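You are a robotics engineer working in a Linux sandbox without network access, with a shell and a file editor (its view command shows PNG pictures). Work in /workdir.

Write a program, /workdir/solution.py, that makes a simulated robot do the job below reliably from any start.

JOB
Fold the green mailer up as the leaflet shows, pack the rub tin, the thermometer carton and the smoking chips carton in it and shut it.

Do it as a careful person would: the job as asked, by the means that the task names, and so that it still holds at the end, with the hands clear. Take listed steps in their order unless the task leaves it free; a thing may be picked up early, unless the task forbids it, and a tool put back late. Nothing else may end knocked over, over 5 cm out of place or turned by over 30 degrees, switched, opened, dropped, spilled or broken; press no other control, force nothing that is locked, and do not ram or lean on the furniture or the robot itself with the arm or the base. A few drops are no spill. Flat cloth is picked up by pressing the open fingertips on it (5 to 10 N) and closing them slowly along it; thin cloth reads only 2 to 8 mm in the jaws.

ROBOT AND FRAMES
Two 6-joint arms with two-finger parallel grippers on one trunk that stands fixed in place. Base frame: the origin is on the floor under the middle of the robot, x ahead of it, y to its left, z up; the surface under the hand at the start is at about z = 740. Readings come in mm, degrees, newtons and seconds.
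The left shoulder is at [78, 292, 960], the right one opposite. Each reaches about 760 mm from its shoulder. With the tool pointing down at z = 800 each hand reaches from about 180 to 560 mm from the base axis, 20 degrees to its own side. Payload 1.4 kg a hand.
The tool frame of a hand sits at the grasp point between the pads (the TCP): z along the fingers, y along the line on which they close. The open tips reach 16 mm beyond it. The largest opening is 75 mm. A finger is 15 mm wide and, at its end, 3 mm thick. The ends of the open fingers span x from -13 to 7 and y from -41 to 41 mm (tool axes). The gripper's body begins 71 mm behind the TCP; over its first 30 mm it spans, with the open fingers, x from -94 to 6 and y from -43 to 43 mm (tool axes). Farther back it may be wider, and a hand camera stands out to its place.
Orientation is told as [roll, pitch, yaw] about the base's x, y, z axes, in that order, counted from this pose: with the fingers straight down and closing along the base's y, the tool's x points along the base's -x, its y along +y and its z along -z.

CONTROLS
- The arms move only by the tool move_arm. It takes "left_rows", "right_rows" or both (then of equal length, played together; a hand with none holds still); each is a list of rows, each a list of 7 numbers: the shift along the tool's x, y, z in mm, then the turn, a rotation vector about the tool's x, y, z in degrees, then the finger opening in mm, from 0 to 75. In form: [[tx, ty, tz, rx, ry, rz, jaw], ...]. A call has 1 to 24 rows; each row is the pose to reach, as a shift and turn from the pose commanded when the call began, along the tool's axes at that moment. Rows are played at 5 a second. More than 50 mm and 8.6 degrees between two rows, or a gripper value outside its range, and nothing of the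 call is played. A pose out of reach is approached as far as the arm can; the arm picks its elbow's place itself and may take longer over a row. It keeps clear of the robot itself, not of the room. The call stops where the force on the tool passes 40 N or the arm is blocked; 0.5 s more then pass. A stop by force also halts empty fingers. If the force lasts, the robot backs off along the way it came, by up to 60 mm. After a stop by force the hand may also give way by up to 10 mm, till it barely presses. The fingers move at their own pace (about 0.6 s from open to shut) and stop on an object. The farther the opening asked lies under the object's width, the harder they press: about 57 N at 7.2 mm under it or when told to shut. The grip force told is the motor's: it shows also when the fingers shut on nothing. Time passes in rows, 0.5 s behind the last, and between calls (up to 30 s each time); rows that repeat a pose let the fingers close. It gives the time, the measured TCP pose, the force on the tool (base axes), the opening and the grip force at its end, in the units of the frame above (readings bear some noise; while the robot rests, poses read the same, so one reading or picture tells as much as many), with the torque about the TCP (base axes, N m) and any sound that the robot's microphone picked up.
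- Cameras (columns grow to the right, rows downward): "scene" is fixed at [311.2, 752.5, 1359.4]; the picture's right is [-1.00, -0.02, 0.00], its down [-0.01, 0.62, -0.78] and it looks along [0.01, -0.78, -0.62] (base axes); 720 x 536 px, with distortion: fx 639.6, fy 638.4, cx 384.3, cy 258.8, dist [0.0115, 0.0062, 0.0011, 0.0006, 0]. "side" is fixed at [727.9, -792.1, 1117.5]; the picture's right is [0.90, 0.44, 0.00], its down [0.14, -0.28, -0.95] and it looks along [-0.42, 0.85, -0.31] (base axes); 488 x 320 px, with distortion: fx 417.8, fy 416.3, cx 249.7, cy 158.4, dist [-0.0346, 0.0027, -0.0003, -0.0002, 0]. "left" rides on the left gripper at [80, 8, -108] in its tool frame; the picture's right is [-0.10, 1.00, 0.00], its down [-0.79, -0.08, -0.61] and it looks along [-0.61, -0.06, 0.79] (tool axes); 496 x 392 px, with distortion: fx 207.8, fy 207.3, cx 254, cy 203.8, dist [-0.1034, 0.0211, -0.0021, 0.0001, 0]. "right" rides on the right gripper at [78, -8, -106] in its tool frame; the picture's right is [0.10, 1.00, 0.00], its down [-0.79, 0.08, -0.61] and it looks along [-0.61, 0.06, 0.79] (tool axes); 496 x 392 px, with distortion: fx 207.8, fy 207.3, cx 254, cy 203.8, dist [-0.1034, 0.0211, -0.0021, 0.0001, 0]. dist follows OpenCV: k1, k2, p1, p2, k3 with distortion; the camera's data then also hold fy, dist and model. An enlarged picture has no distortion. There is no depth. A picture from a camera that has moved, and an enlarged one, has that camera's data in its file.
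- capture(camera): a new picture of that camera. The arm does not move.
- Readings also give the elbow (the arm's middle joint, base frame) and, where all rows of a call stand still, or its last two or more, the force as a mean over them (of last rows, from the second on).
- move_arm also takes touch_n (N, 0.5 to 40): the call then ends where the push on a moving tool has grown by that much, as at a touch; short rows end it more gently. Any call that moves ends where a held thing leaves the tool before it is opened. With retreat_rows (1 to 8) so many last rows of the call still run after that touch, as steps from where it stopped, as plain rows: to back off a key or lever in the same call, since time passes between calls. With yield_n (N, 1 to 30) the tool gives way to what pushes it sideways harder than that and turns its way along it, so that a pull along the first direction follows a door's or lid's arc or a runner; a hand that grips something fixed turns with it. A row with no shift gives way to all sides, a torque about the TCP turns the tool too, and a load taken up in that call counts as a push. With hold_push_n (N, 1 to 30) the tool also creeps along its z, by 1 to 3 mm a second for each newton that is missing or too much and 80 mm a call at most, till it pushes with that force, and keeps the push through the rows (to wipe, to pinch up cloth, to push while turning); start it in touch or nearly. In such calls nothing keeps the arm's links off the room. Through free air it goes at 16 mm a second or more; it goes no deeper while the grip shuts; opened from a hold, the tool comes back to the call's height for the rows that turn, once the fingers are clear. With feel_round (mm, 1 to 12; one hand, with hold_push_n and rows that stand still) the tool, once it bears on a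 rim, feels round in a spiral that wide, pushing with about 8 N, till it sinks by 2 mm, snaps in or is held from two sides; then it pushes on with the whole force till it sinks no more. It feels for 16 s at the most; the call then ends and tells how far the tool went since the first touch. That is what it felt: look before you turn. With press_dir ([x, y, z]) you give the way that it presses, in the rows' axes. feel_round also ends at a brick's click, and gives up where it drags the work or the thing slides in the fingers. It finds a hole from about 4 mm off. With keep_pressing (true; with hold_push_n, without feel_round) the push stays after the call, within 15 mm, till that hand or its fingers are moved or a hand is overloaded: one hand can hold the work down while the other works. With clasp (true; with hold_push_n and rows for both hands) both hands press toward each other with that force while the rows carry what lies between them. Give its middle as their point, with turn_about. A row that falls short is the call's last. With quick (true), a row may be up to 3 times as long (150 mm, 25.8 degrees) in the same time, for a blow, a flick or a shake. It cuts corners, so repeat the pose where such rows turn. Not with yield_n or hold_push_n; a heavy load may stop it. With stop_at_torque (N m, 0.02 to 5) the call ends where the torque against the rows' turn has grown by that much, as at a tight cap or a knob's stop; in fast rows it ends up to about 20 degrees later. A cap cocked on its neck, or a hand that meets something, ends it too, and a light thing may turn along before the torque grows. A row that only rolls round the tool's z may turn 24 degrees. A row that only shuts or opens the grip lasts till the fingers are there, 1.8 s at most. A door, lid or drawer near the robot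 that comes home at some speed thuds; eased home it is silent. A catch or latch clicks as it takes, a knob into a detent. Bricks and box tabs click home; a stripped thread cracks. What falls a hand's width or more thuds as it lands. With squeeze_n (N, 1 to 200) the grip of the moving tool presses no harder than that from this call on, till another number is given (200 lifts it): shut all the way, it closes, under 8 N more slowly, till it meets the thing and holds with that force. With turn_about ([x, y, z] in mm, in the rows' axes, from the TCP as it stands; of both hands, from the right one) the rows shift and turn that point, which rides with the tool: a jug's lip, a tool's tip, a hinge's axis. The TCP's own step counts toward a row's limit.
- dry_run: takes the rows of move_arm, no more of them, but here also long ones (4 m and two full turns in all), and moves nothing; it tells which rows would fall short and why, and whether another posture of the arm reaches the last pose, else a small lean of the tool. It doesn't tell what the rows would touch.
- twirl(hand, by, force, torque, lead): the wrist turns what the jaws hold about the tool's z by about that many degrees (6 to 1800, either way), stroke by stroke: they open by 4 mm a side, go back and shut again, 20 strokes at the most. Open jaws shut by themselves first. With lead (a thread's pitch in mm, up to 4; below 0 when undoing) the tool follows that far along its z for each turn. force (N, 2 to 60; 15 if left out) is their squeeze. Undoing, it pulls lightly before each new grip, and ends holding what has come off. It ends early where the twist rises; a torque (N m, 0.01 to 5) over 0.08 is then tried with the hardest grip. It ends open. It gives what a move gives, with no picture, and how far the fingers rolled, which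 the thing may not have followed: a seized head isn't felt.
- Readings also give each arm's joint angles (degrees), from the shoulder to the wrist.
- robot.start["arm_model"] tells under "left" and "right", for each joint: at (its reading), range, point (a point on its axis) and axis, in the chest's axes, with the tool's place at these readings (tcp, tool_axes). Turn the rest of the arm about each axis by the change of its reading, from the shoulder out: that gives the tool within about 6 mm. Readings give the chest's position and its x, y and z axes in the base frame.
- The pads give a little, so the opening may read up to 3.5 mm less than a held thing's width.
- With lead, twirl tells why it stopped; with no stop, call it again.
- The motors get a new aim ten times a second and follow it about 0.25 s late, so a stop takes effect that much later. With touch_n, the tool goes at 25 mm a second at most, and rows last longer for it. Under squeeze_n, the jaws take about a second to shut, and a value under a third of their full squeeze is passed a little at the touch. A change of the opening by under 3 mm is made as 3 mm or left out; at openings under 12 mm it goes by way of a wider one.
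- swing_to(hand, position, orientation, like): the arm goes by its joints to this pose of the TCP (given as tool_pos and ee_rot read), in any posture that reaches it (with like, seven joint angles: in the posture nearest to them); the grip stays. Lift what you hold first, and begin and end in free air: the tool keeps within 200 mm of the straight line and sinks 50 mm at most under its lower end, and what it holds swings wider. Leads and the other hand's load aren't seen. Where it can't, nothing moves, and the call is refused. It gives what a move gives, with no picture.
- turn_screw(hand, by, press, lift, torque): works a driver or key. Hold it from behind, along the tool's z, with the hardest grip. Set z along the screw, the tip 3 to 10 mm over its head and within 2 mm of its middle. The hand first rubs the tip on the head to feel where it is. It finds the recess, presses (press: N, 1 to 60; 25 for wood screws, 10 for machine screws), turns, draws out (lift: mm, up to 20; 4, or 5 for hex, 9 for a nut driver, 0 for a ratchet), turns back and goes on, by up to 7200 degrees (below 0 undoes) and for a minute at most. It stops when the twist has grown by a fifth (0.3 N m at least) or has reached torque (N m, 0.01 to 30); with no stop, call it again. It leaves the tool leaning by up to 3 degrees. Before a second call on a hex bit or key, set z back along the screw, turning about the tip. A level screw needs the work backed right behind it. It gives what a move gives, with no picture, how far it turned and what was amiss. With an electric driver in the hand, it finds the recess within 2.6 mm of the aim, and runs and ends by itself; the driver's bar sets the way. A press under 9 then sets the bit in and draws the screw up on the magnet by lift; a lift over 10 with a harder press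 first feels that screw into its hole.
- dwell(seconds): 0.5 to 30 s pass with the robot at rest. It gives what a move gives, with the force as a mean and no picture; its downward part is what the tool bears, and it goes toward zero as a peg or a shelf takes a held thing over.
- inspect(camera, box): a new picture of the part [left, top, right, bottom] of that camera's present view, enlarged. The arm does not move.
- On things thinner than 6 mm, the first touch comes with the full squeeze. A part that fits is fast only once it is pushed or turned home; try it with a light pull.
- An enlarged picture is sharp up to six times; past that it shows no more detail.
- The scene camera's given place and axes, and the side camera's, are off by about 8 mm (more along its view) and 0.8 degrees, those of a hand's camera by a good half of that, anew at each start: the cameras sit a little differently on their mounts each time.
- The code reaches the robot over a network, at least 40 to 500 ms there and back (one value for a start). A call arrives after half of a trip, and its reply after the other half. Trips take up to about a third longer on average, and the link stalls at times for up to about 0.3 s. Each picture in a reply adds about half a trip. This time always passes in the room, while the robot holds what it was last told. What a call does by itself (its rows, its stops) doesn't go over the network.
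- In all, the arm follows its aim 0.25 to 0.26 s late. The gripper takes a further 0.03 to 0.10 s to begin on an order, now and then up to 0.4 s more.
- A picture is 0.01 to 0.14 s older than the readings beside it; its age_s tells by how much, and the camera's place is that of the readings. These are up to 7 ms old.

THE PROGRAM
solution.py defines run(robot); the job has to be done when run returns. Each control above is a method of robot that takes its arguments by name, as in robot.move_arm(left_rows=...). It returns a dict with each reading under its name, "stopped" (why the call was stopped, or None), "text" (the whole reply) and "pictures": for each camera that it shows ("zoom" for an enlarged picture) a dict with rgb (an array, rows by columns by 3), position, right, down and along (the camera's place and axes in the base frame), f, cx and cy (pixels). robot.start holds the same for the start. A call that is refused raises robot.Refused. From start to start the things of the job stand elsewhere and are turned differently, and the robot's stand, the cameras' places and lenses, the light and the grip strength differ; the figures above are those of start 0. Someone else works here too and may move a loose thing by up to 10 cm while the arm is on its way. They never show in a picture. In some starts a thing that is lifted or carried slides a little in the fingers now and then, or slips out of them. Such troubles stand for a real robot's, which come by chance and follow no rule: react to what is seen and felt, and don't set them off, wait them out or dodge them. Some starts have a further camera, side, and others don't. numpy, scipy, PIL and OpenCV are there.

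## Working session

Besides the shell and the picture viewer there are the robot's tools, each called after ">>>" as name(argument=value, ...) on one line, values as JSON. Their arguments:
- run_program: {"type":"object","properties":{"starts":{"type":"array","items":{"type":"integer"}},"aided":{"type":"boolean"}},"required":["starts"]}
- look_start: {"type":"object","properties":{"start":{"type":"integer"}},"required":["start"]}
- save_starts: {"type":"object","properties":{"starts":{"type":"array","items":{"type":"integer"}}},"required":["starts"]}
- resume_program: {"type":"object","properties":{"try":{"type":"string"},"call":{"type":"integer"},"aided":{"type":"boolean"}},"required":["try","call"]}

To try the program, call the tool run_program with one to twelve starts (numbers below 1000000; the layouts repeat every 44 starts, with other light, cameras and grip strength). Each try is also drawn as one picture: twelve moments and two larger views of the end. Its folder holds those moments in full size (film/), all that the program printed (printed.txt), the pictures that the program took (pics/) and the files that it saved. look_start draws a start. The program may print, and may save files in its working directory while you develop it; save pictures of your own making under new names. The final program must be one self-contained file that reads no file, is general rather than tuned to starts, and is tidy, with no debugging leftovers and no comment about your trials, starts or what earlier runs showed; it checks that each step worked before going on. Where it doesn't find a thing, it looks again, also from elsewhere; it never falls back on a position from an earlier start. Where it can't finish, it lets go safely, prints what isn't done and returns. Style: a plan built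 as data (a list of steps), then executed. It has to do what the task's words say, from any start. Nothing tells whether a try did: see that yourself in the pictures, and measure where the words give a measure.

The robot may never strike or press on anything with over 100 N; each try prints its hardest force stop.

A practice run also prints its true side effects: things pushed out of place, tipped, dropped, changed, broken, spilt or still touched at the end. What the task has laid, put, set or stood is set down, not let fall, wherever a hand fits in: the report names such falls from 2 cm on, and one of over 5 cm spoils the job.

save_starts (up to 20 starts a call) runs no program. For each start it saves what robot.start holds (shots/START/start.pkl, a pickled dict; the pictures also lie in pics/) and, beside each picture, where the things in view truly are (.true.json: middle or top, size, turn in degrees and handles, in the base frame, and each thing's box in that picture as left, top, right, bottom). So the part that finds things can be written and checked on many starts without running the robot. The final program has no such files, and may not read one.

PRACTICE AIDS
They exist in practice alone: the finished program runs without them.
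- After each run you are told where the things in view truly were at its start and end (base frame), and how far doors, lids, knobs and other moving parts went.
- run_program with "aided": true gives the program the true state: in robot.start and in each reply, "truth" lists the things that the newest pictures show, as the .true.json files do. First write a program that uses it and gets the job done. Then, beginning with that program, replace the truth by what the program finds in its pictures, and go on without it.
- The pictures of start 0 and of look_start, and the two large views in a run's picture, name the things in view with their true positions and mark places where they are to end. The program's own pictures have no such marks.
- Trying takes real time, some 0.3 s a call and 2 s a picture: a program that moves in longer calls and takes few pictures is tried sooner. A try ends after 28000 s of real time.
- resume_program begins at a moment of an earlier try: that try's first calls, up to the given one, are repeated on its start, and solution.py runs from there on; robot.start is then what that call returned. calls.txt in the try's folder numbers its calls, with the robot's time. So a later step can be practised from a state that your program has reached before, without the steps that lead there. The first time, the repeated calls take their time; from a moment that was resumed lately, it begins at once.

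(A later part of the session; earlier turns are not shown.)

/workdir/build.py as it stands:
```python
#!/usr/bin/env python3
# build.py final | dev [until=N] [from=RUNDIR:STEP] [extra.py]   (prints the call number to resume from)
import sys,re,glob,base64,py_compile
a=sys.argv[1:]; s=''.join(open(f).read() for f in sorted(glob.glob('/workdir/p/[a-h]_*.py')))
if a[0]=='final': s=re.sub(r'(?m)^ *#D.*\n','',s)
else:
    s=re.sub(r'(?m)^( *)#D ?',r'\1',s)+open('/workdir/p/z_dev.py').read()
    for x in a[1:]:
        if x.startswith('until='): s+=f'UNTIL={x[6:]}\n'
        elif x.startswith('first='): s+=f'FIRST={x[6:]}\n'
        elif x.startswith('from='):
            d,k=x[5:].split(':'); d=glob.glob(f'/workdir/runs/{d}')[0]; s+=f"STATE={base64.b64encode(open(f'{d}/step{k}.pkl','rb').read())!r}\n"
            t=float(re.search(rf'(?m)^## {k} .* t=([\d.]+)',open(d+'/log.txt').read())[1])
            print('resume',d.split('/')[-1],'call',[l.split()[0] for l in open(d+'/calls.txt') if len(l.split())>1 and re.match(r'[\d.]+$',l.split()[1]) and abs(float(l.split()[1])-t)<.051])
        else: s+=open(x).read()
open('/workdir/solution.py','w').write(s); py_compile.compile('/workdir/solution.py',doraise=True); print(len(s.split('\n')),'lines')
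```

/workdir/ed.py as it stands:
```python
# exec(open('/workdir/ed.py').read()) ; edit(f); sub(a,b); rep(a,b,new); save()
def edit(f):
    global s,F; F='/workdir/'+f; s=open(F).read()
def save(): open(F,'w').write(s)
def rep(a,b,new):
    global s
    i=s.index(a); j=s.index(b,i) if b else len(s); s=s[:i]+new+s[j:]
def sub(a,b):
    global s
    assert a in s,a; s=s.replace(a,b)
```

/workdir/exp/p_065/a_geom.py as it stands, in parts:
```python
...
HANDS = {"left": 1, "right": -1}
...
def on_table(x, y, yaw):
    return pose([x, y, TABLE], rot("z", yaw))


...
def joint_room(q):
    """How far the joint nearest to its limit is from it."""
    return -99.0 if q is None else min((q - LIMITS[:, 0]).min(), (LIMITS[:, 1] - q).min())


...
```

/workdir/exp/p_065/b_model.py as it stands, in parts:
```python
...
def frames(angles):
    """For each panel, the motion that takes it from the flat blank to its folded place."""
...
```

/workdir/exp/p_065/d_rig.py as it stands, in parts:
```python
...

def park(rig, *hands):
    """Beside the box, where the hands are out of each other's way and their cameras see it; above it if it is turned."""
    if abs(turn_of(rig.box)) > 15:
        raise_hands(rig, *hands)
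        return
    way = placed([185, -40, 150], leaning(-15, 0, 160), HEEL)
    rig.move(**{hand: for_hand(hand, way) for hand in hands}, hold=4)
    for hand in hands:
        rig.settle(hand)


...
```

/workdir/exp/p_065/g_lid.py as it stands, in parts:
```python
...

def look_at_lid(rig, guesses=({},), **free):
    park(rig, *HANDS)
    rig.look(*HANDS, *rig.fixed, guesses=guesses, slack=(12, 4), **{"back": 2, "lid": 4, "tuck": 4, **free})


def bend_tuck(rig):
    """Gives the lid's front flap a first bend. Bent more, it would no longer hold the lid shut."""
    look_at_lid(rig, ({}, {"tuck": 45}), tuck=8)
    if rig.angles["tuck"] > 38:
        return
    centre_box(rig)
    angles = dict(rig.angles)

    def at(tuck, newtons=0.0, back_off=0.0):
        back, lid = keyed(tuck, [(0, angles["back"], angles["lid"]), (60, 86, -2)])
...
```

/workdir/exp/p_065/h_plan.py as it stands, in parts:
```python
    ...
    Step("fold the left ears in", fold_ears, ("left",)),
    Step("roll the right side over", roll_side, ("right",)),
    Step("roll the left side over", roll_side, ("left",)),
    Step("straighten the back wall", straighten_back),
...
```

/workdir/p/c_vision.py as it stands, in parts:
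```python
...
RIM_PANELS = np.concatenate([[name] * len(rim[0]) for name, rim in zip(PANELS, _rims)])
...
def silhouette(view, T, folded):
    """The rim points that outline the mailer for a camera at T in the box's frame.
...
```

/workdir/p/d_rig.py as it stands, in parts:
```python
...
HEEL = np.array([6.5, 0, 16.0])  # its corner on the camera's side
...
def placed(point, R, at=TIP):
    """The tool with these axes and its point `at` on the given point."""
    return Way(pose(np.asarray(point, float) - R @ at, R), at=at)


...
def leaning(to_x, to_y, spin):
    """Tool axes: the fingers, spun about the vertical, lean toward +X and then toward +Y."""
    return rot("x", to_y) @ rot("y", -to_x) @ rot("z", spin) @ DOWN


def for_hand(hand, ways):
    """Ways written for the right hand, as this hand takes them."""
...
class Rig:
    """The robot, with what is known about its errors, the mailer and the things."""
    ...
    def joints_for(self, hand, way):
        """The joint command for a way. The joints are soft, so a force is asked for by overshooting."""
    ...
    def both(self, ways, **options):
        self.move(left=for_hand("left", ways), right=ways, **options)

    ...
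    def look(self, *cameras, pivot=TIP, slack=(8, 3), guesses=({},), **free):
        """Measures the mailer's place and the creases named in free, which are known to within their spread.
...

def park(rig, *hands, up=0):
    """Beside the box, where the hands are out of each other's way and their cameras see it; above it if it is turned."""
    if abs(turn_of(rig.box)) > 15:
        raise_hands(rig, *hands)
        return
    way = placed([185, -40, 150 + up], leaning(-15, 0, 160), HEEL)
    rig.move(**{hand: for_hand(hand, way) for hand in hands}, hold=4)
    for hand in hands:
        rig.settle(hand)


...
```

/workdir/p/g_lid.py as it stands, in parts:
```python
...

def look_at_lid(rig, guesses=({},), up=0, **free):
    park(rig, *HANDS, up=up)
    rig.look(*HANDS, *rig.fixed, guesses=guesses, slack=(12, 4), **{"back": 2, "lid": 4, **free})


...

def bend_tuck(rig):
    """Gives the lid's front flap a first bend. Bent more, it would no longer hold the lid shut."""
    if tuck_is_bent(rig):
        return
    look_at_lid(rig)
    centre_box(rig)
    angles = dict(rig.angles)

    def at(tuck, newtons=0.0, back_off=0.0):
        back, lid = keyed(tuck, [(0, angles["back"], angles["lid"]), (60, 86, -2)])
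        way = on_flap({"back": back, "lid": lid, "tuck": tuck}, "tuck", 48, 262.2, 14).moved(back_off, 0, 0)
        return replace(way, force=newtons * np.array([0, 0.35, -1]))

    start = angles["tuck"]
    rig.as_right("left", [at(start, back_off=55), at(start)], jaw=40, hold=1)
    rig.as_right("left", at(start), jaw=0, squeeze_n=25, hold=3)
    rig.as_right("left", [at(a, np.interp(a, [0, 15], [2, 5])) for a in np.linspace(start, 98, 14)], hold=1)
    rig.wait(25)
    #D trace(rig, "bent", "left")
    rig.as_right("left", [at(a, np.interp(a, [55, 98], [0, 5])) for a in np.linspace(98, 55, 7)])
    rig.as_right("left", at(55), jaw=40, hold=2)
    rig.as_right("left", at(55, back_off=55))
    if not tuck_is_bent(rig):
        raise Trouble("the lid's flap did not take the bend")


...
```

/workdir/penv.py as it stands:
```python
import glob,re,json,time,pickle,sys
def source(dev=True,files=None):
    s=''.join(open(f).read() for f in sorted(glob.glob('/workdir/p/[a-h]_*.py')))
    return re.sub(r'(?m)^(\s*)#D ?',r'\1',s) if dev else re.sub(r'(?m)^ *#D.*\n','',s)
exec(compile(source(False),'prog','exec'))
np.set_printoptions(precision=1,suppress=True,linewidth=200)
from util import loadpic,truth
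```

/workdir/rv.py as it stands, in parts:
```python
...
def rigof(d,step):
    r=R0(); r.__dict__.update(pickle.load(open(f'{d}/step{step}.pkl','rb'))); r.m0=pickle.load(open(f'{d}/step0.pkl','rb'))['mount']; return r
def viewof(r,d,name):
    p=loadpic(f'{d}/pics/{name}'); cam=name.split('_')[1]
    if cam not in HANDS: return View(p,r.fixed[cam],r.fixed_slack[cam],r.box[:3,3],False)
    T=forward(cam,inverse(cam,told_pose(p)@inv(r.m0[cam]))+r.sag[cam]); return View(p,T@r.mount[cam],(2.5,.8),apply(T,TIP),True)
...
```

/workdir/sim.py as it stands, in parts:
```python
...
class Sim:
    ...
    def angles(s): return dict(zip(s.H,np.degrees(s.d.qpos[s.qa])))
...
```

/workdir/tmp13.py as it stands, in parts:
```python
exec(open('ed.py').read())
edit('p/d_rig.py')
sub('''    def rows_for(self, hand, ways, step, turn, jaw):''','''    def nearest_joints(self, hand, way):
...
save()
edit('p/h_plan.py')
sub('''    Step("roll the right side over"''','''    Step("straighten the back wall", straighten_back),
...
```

View /workdir/g.png

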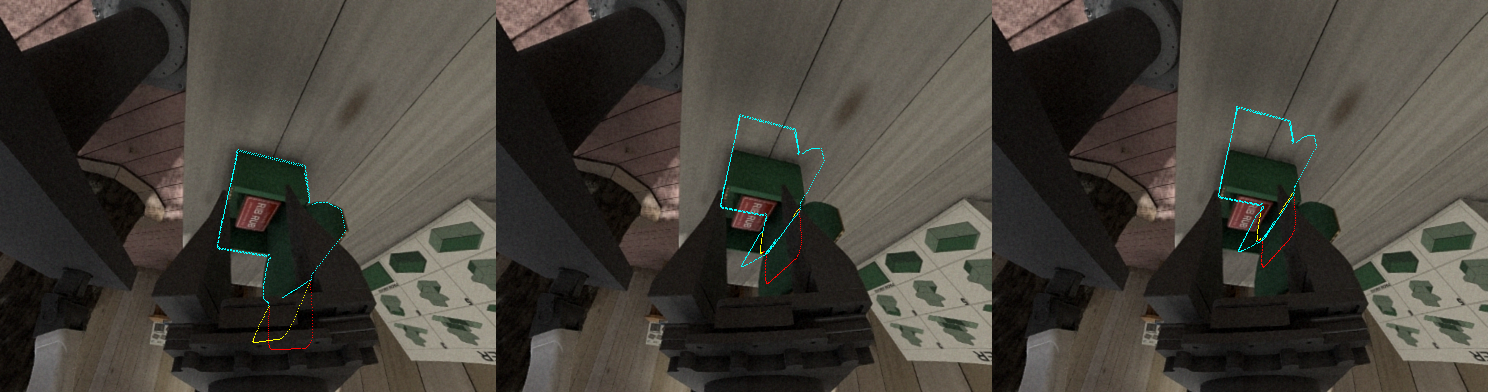

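```bash
cd /workdir && cat > tmp37.py <<'E'
from rv import *
r=rigof('runs/065_start24',22); rig=Rig.__new__(Rig); rig.__dict__.update(r.__dict__); d='runs/065_start24'; v=viewof(r,d,'752_left')
res=[]
for X,Y,Z,tx,ty,spin in product((185,215),(-40,-10,20),(190,220,250),(-35,-45,-55),(0,12,24),(160,180)):
    way=placed([X,Y,Z],leaning(tx,ty,spin),HEEL); room=99
    for x,y,yaw in ((410,0,-90),(450,20,-98),(450,-20,-82),(410,20,-82),(410,-20,-98)):
        rig.box=on_table(x,y,yaw); room=min(room,*[joint_room(rig.joints_for(h,for_hand(h,way))) for h in HANDS])
    if room<10: continue
    T=for_hand('left',way).T@r.mount['left']; n=[]
    for a in (0,25,52):
        idx,_,px,_,_=silhouette(v,T,frames({**r.angles,'tuck':a})); ok=px[:,1]<176; n.append(int((ok&(RIM_PANELS[idx]=='tuck')).sum())); rest=int((ok&(RIM_PANELS[idx]!='tuck')).sum())
    res.append((min(n)*3+rest,n,rest,int(room),(X,Y,Z,tx,ty,spin)))
res.sort(reverse=True)
for x in res[:12]: print(x)
from PIL import Image
ims=[]
for *_,(X,Y,Z,tx,ty,spin) in res[:3]:
    T=for_hand('left',placed([X,Y,Z],leaning(tx,ty,spin),HEEL)).T@r.mount['left']; im=v.rgb.copy()
    for a,c in ((0,(255,0,0)),(25,(255,255,0)),(52,(0,255,255))):
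        for p in silhouette(v,T,frames({**r.angles,'tuck':a}))[2]: cv2.circle(im,tuple(np.int32(p)),0,c,-1)
    ims.append(im)
Image.fromarray(np.hstack(ims)).save('g.png')
E
python3 tmp37.py
```

```text
(576, [29, 30, 25], 501, 13, (215, -40, 220, -55, 24, 160))
(522, [9, 10, 13], 495, 15, (215, -40, 190, -55, 24, 160))
(519, [11, 11, 15], 486, 24, (185, -40, 190, -55, 24, 160))
(504, [21, 19, 38], 447, 23, (185, -40, 250, -35, 24, 180))
(488, [24, 22, 0], 488, 15, (185, -40, 220, -45, 24, 180))
(487, [23, 24, 0], 487, 17, (215, -40, 250, -45, 24, 160))
(485, [25, 0, 0], 485, 11, (215, 20, 220, -55, 24, 160))
(484, [15, 14, 27], 442, 16, (215, -40, 250, -35, 24, 180))
(484, [1, 1, 2], 481, 13, (185, -40, 190, -55, 12, 160))
(477, [58, 35, 7], 456, 15, (185, -40, 250, -45, 24, 180))
(473, [29, 30, 0], 473, 24, (185, -40, 250, -45, 24, 160))
(472, [30, 32, 31], 382, 22, (185, -40, 220, -55, 24, 160))
```

View /workdir/g.png

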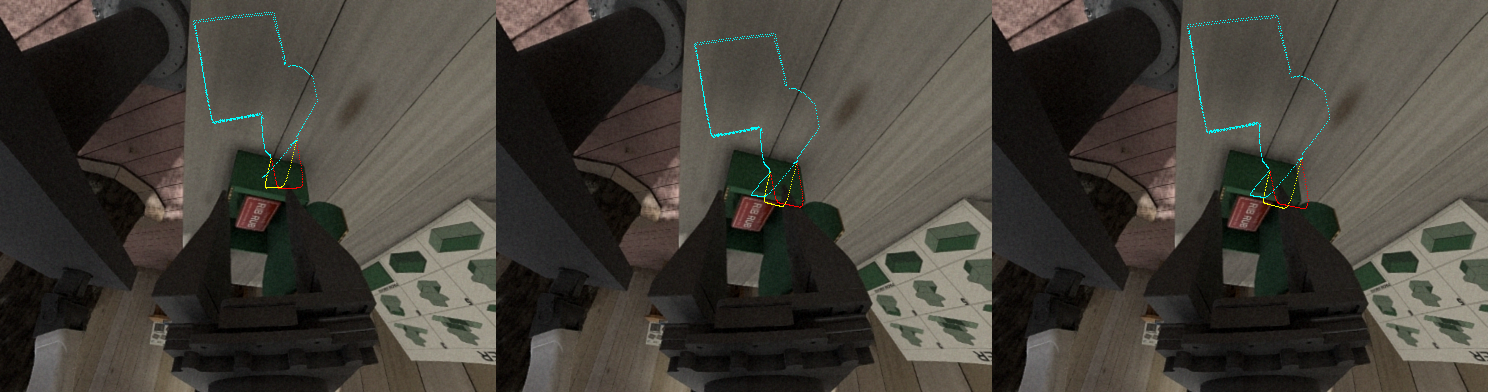

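```bash
cd /workdir && python3 - <<'E'
exec(open('/workdir/ed.py').read())
edit('p/d_rig.py')
sub("def park(rig, *hands, up=0):","def park(rig, *hands):")
sub("150 + up]","150]")
save()
edit('p/g_lid.py')
rep('def look_at_lid','def bend_tuck','''def look_at_lid(rig, guesses=({},), **free):
    park(rig, *HANDS)
    rig.look(*HANDS, *rig.fixed, guesses=guesses, slack=(12, 4), **{"back": 2, "lid": 4, **free})


def tuck_is_bent(rig):
    """Parked fingers hide the lid's flap, so the hands tilt to look at it."""
    park(rig, *HANDS)
    rig.both(placed([185, -40, 220], leaning(-52, 24, 160), HEEL), jaw=75, hold=4)
    rig.look(*HANDS, *rig.fixed, guesses=[{"tuck": angle} for angle in (0, 25, 52)], back=2, lid=4, tuck=8)
    return rig.angles["tuck"] > 38


''')
save()
E
awk '/^## 15 /,/^## 17 /' runs/065_start6/log.txt | cut -c1-165;  grep -B6 -A3 "robot's body" runs/065_start6/log.txt | cut -c1-165; grep -B3 -A3 "tilted right 2 179" runs/065_start35/log.txt | cut -c1-165
```

```text
## 15 roll the right side over t=763.8 {}
  look lrs 992/31 e 0,13,2 d 1,1,1 0,0,-2 -2,-1,1 fw=89 bw=71 l=1 {}
  nudged r 67,40,196 e 15,37,5 F 2,9,0 w0 {x=420 y=-14 yaw=-97 bw=92 tf=-5}
  look lrs 897/16 e 0,15,2 d 1,-1,1 0,0,-2 -1,1,1 fw=89 bw=91 l=4 {x=425 y=-11 yaw=-93 bw=91 tf=-1}
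  look r 245/2 e 0,14,2 d 0,0,-2 fw=90 bw=91 row=-0 rwt=1 riw=1 {}
  tipped r 264,0,14 e -1,0,2 F 0,1,0 w0 {x=423 y=-9 tilt=8 low=8}
  roll 3 r 122,-7,124 e -5,-2,2 F 0,1,0 w13 {y=-7 tilt=0 low=1 row=69 rwt=8 riw=7}
  roll 7 r 42,-9,58 e 1,-4,-4 F 0,1,0 w54 {row=90 rwt=99 riw=13}
  roll 10 r 80,-7,29 e -6,-2,9 F 0,1,0 w16 {rbe=93 rfe=94 rwt=72 riw=100}
  seat 12 r 82,-9,29 e 3,-2,0 F 5,-2,14 w10 {rbe=90 rfe=90 rwt=68 riw=112}
  seat 20 r 85,-12,27 e 5,-4,-2 F 4,-1,23 w9 {}
  seat 25 r 88,-15,22 e 9,-8,-7 F 5,-1,26 w9 {}
  TROUBLE the right side did not lock {riw=109}
  tilted right 2 191,-39,270
## 15r roll the right side over t=887.5 {}
  look lrs 759/43 e -2,14,2 d 1,1,0 0,-1,0 -2,0,0 fw=90 bw=91 l=4 row=91 rwt=83!69 riw=98!109 {}
  look lrs 749/53 e -2,15,2 d 1,1,1 0,-1,0 -2,1,0 fw=89 bw=91 l=4 {}
  look r 174/10 e 1,15,1 d 0,0,-1 fw=90 bw=90 row=91 rwt=83!70 riw=98!109 {x=430 y=-13}
  roll 10 r 89,-4,21 e 3,1,2 F 1,0,4 w14 {rwt=72}
  roll 10 r 89,-4,21 e 3,1,2 F 1,0,4 w14 {riw=107}
  roll 10 r 89,-4,21 e 3,1,2 F 1,0,4 w14 {}
   >> heard: click
  seat 12 r 90,-6,17 e 1,-2,-4 F 2,1,11 w13 {rwt=80 riw=101}
## 16 roll the left side over t=954.0 {}
  look lrs 791/15 e 0,15,2 d 1,0,1 -1,0,-1 -1,0,1 fw=90 bw=89 l=6!3 {}
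  look l 283/11 e 1,16,2 d 1,0,1 fw=90 bw=90 low=-0 lwt=0 liw=0 {x=425}
  tipped l -266,2,12 e -1,2,0 F 0,-2,0 w0 {tilt=9}
  roll 3 l -123,-5,124 e 4,0,2 F 0,-2,0 w13 {tilt=0 liw=7 lwt=8 low=69}
  roll 7 l -44,-10,57 e -2,-5,-4 F 0,-2,0 w54 {liw=14 lwt=99 low=90 lbe=90}
  roll 10 l -76,-7,25 e 10,-2,6 F 0,-2,0 w15 {liw=103 lwt=70}
  seat 12 l -77,-11,16 e -1,-4,-9 F 0,1,8 w13 {liw=108 lwt=69}
   >> heard: click
  seat 20 l -78,-14,13 e -2,-6,-12 F -1,0,15 w10 {liw=100 lwt=80}
## 17 straighten the back wall t=1022.3 {x=423}
  wedge 21 r 2,31,148 e 2,-9,-2 F 2,-3,4 w41 {x=422 l=21 tf=115}
  look lss 867/5 e -1,15,2 d 1,0,1 -2,1,0 -2,0,-1 l=25 tf=114 {}
  turn 33 r 2,7,130 e 2,-7,-11 F -1,1,4 w41 {l=44}
  turn 55 r 2,-15,105 e 2,-6,-15 F -1,1,3 w41 {l=69 tf=106}
  look lss 907/9 e -1,15,2 d 1,0,1 -1,0,2 -1,0,-1 l=72 tf=114!106 {}
  second l -49,-14,96 e -1,-3,-4 F 0,0,4 w0 {l=74 tf=103}
  STOP right hand out of reach, approached as far as the arm can: row 6 (row 6: the arm would meet the robot's body; short by 6.0 mm and 2.0 degrees)
  let go l -50,-14,96 e -2,-3,-4 F 0,0,4 w0 {}
  settle right 25.2 2.3
  pressed l -50,-19,74 e -2,-3,-5 F 0,0,3 w0 {l=92 tf=88}
  look lrss 964/5 e 0,0,0 d 2,1,1 0,-1,-1 -24,4,-7 -2,0,-2 bw=93!89 l=-4 tf=52 {x=428 y=-3 tilt=0 tf=53 l=-1 smo=430,-4,767,-88,0 rub=427,-1,783,-88,0}
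## 23 start the lid's wings t=1288.5 {}
  look lrss 1016/10 e 0,0,0 d 2,0,2 0,0,-1 -24,4,-5 -1,-1,-2 bw=91 l=-3 tf=52 llw=-8 rlw=-6 {}
  tilted right 2 179,56,144
  bent l -85,11,128 e -4,-1,1 F 0,1,0 w2 r 83,11,124 e 1,-1,-3 F 0,0,0 w3 {llw=89 rlw=91}
  look lrss 964/8 e 0,0,0 d 2,1,1 0,0,-1 -24,3,-7 -1,-1,-2 bw=88 l=1 tf=52 llw=42 rlw=47 {llw=45 rlw=46}
## 24 fold the lid's wings t=1321.1 {}
```

```bash
cd /workdir && python3 - <<'E'
exec(open('/workdir/ed.py').read())
edit('p/h_plan.py')
sub('roll_side, ("right",))','roll_side, ("right",), tries=4)')
sub('roll_side, ("left",))','roll_side, ("left",), tries=4)')
save()
E
./build.py dev
```

```text
2336 lines
```

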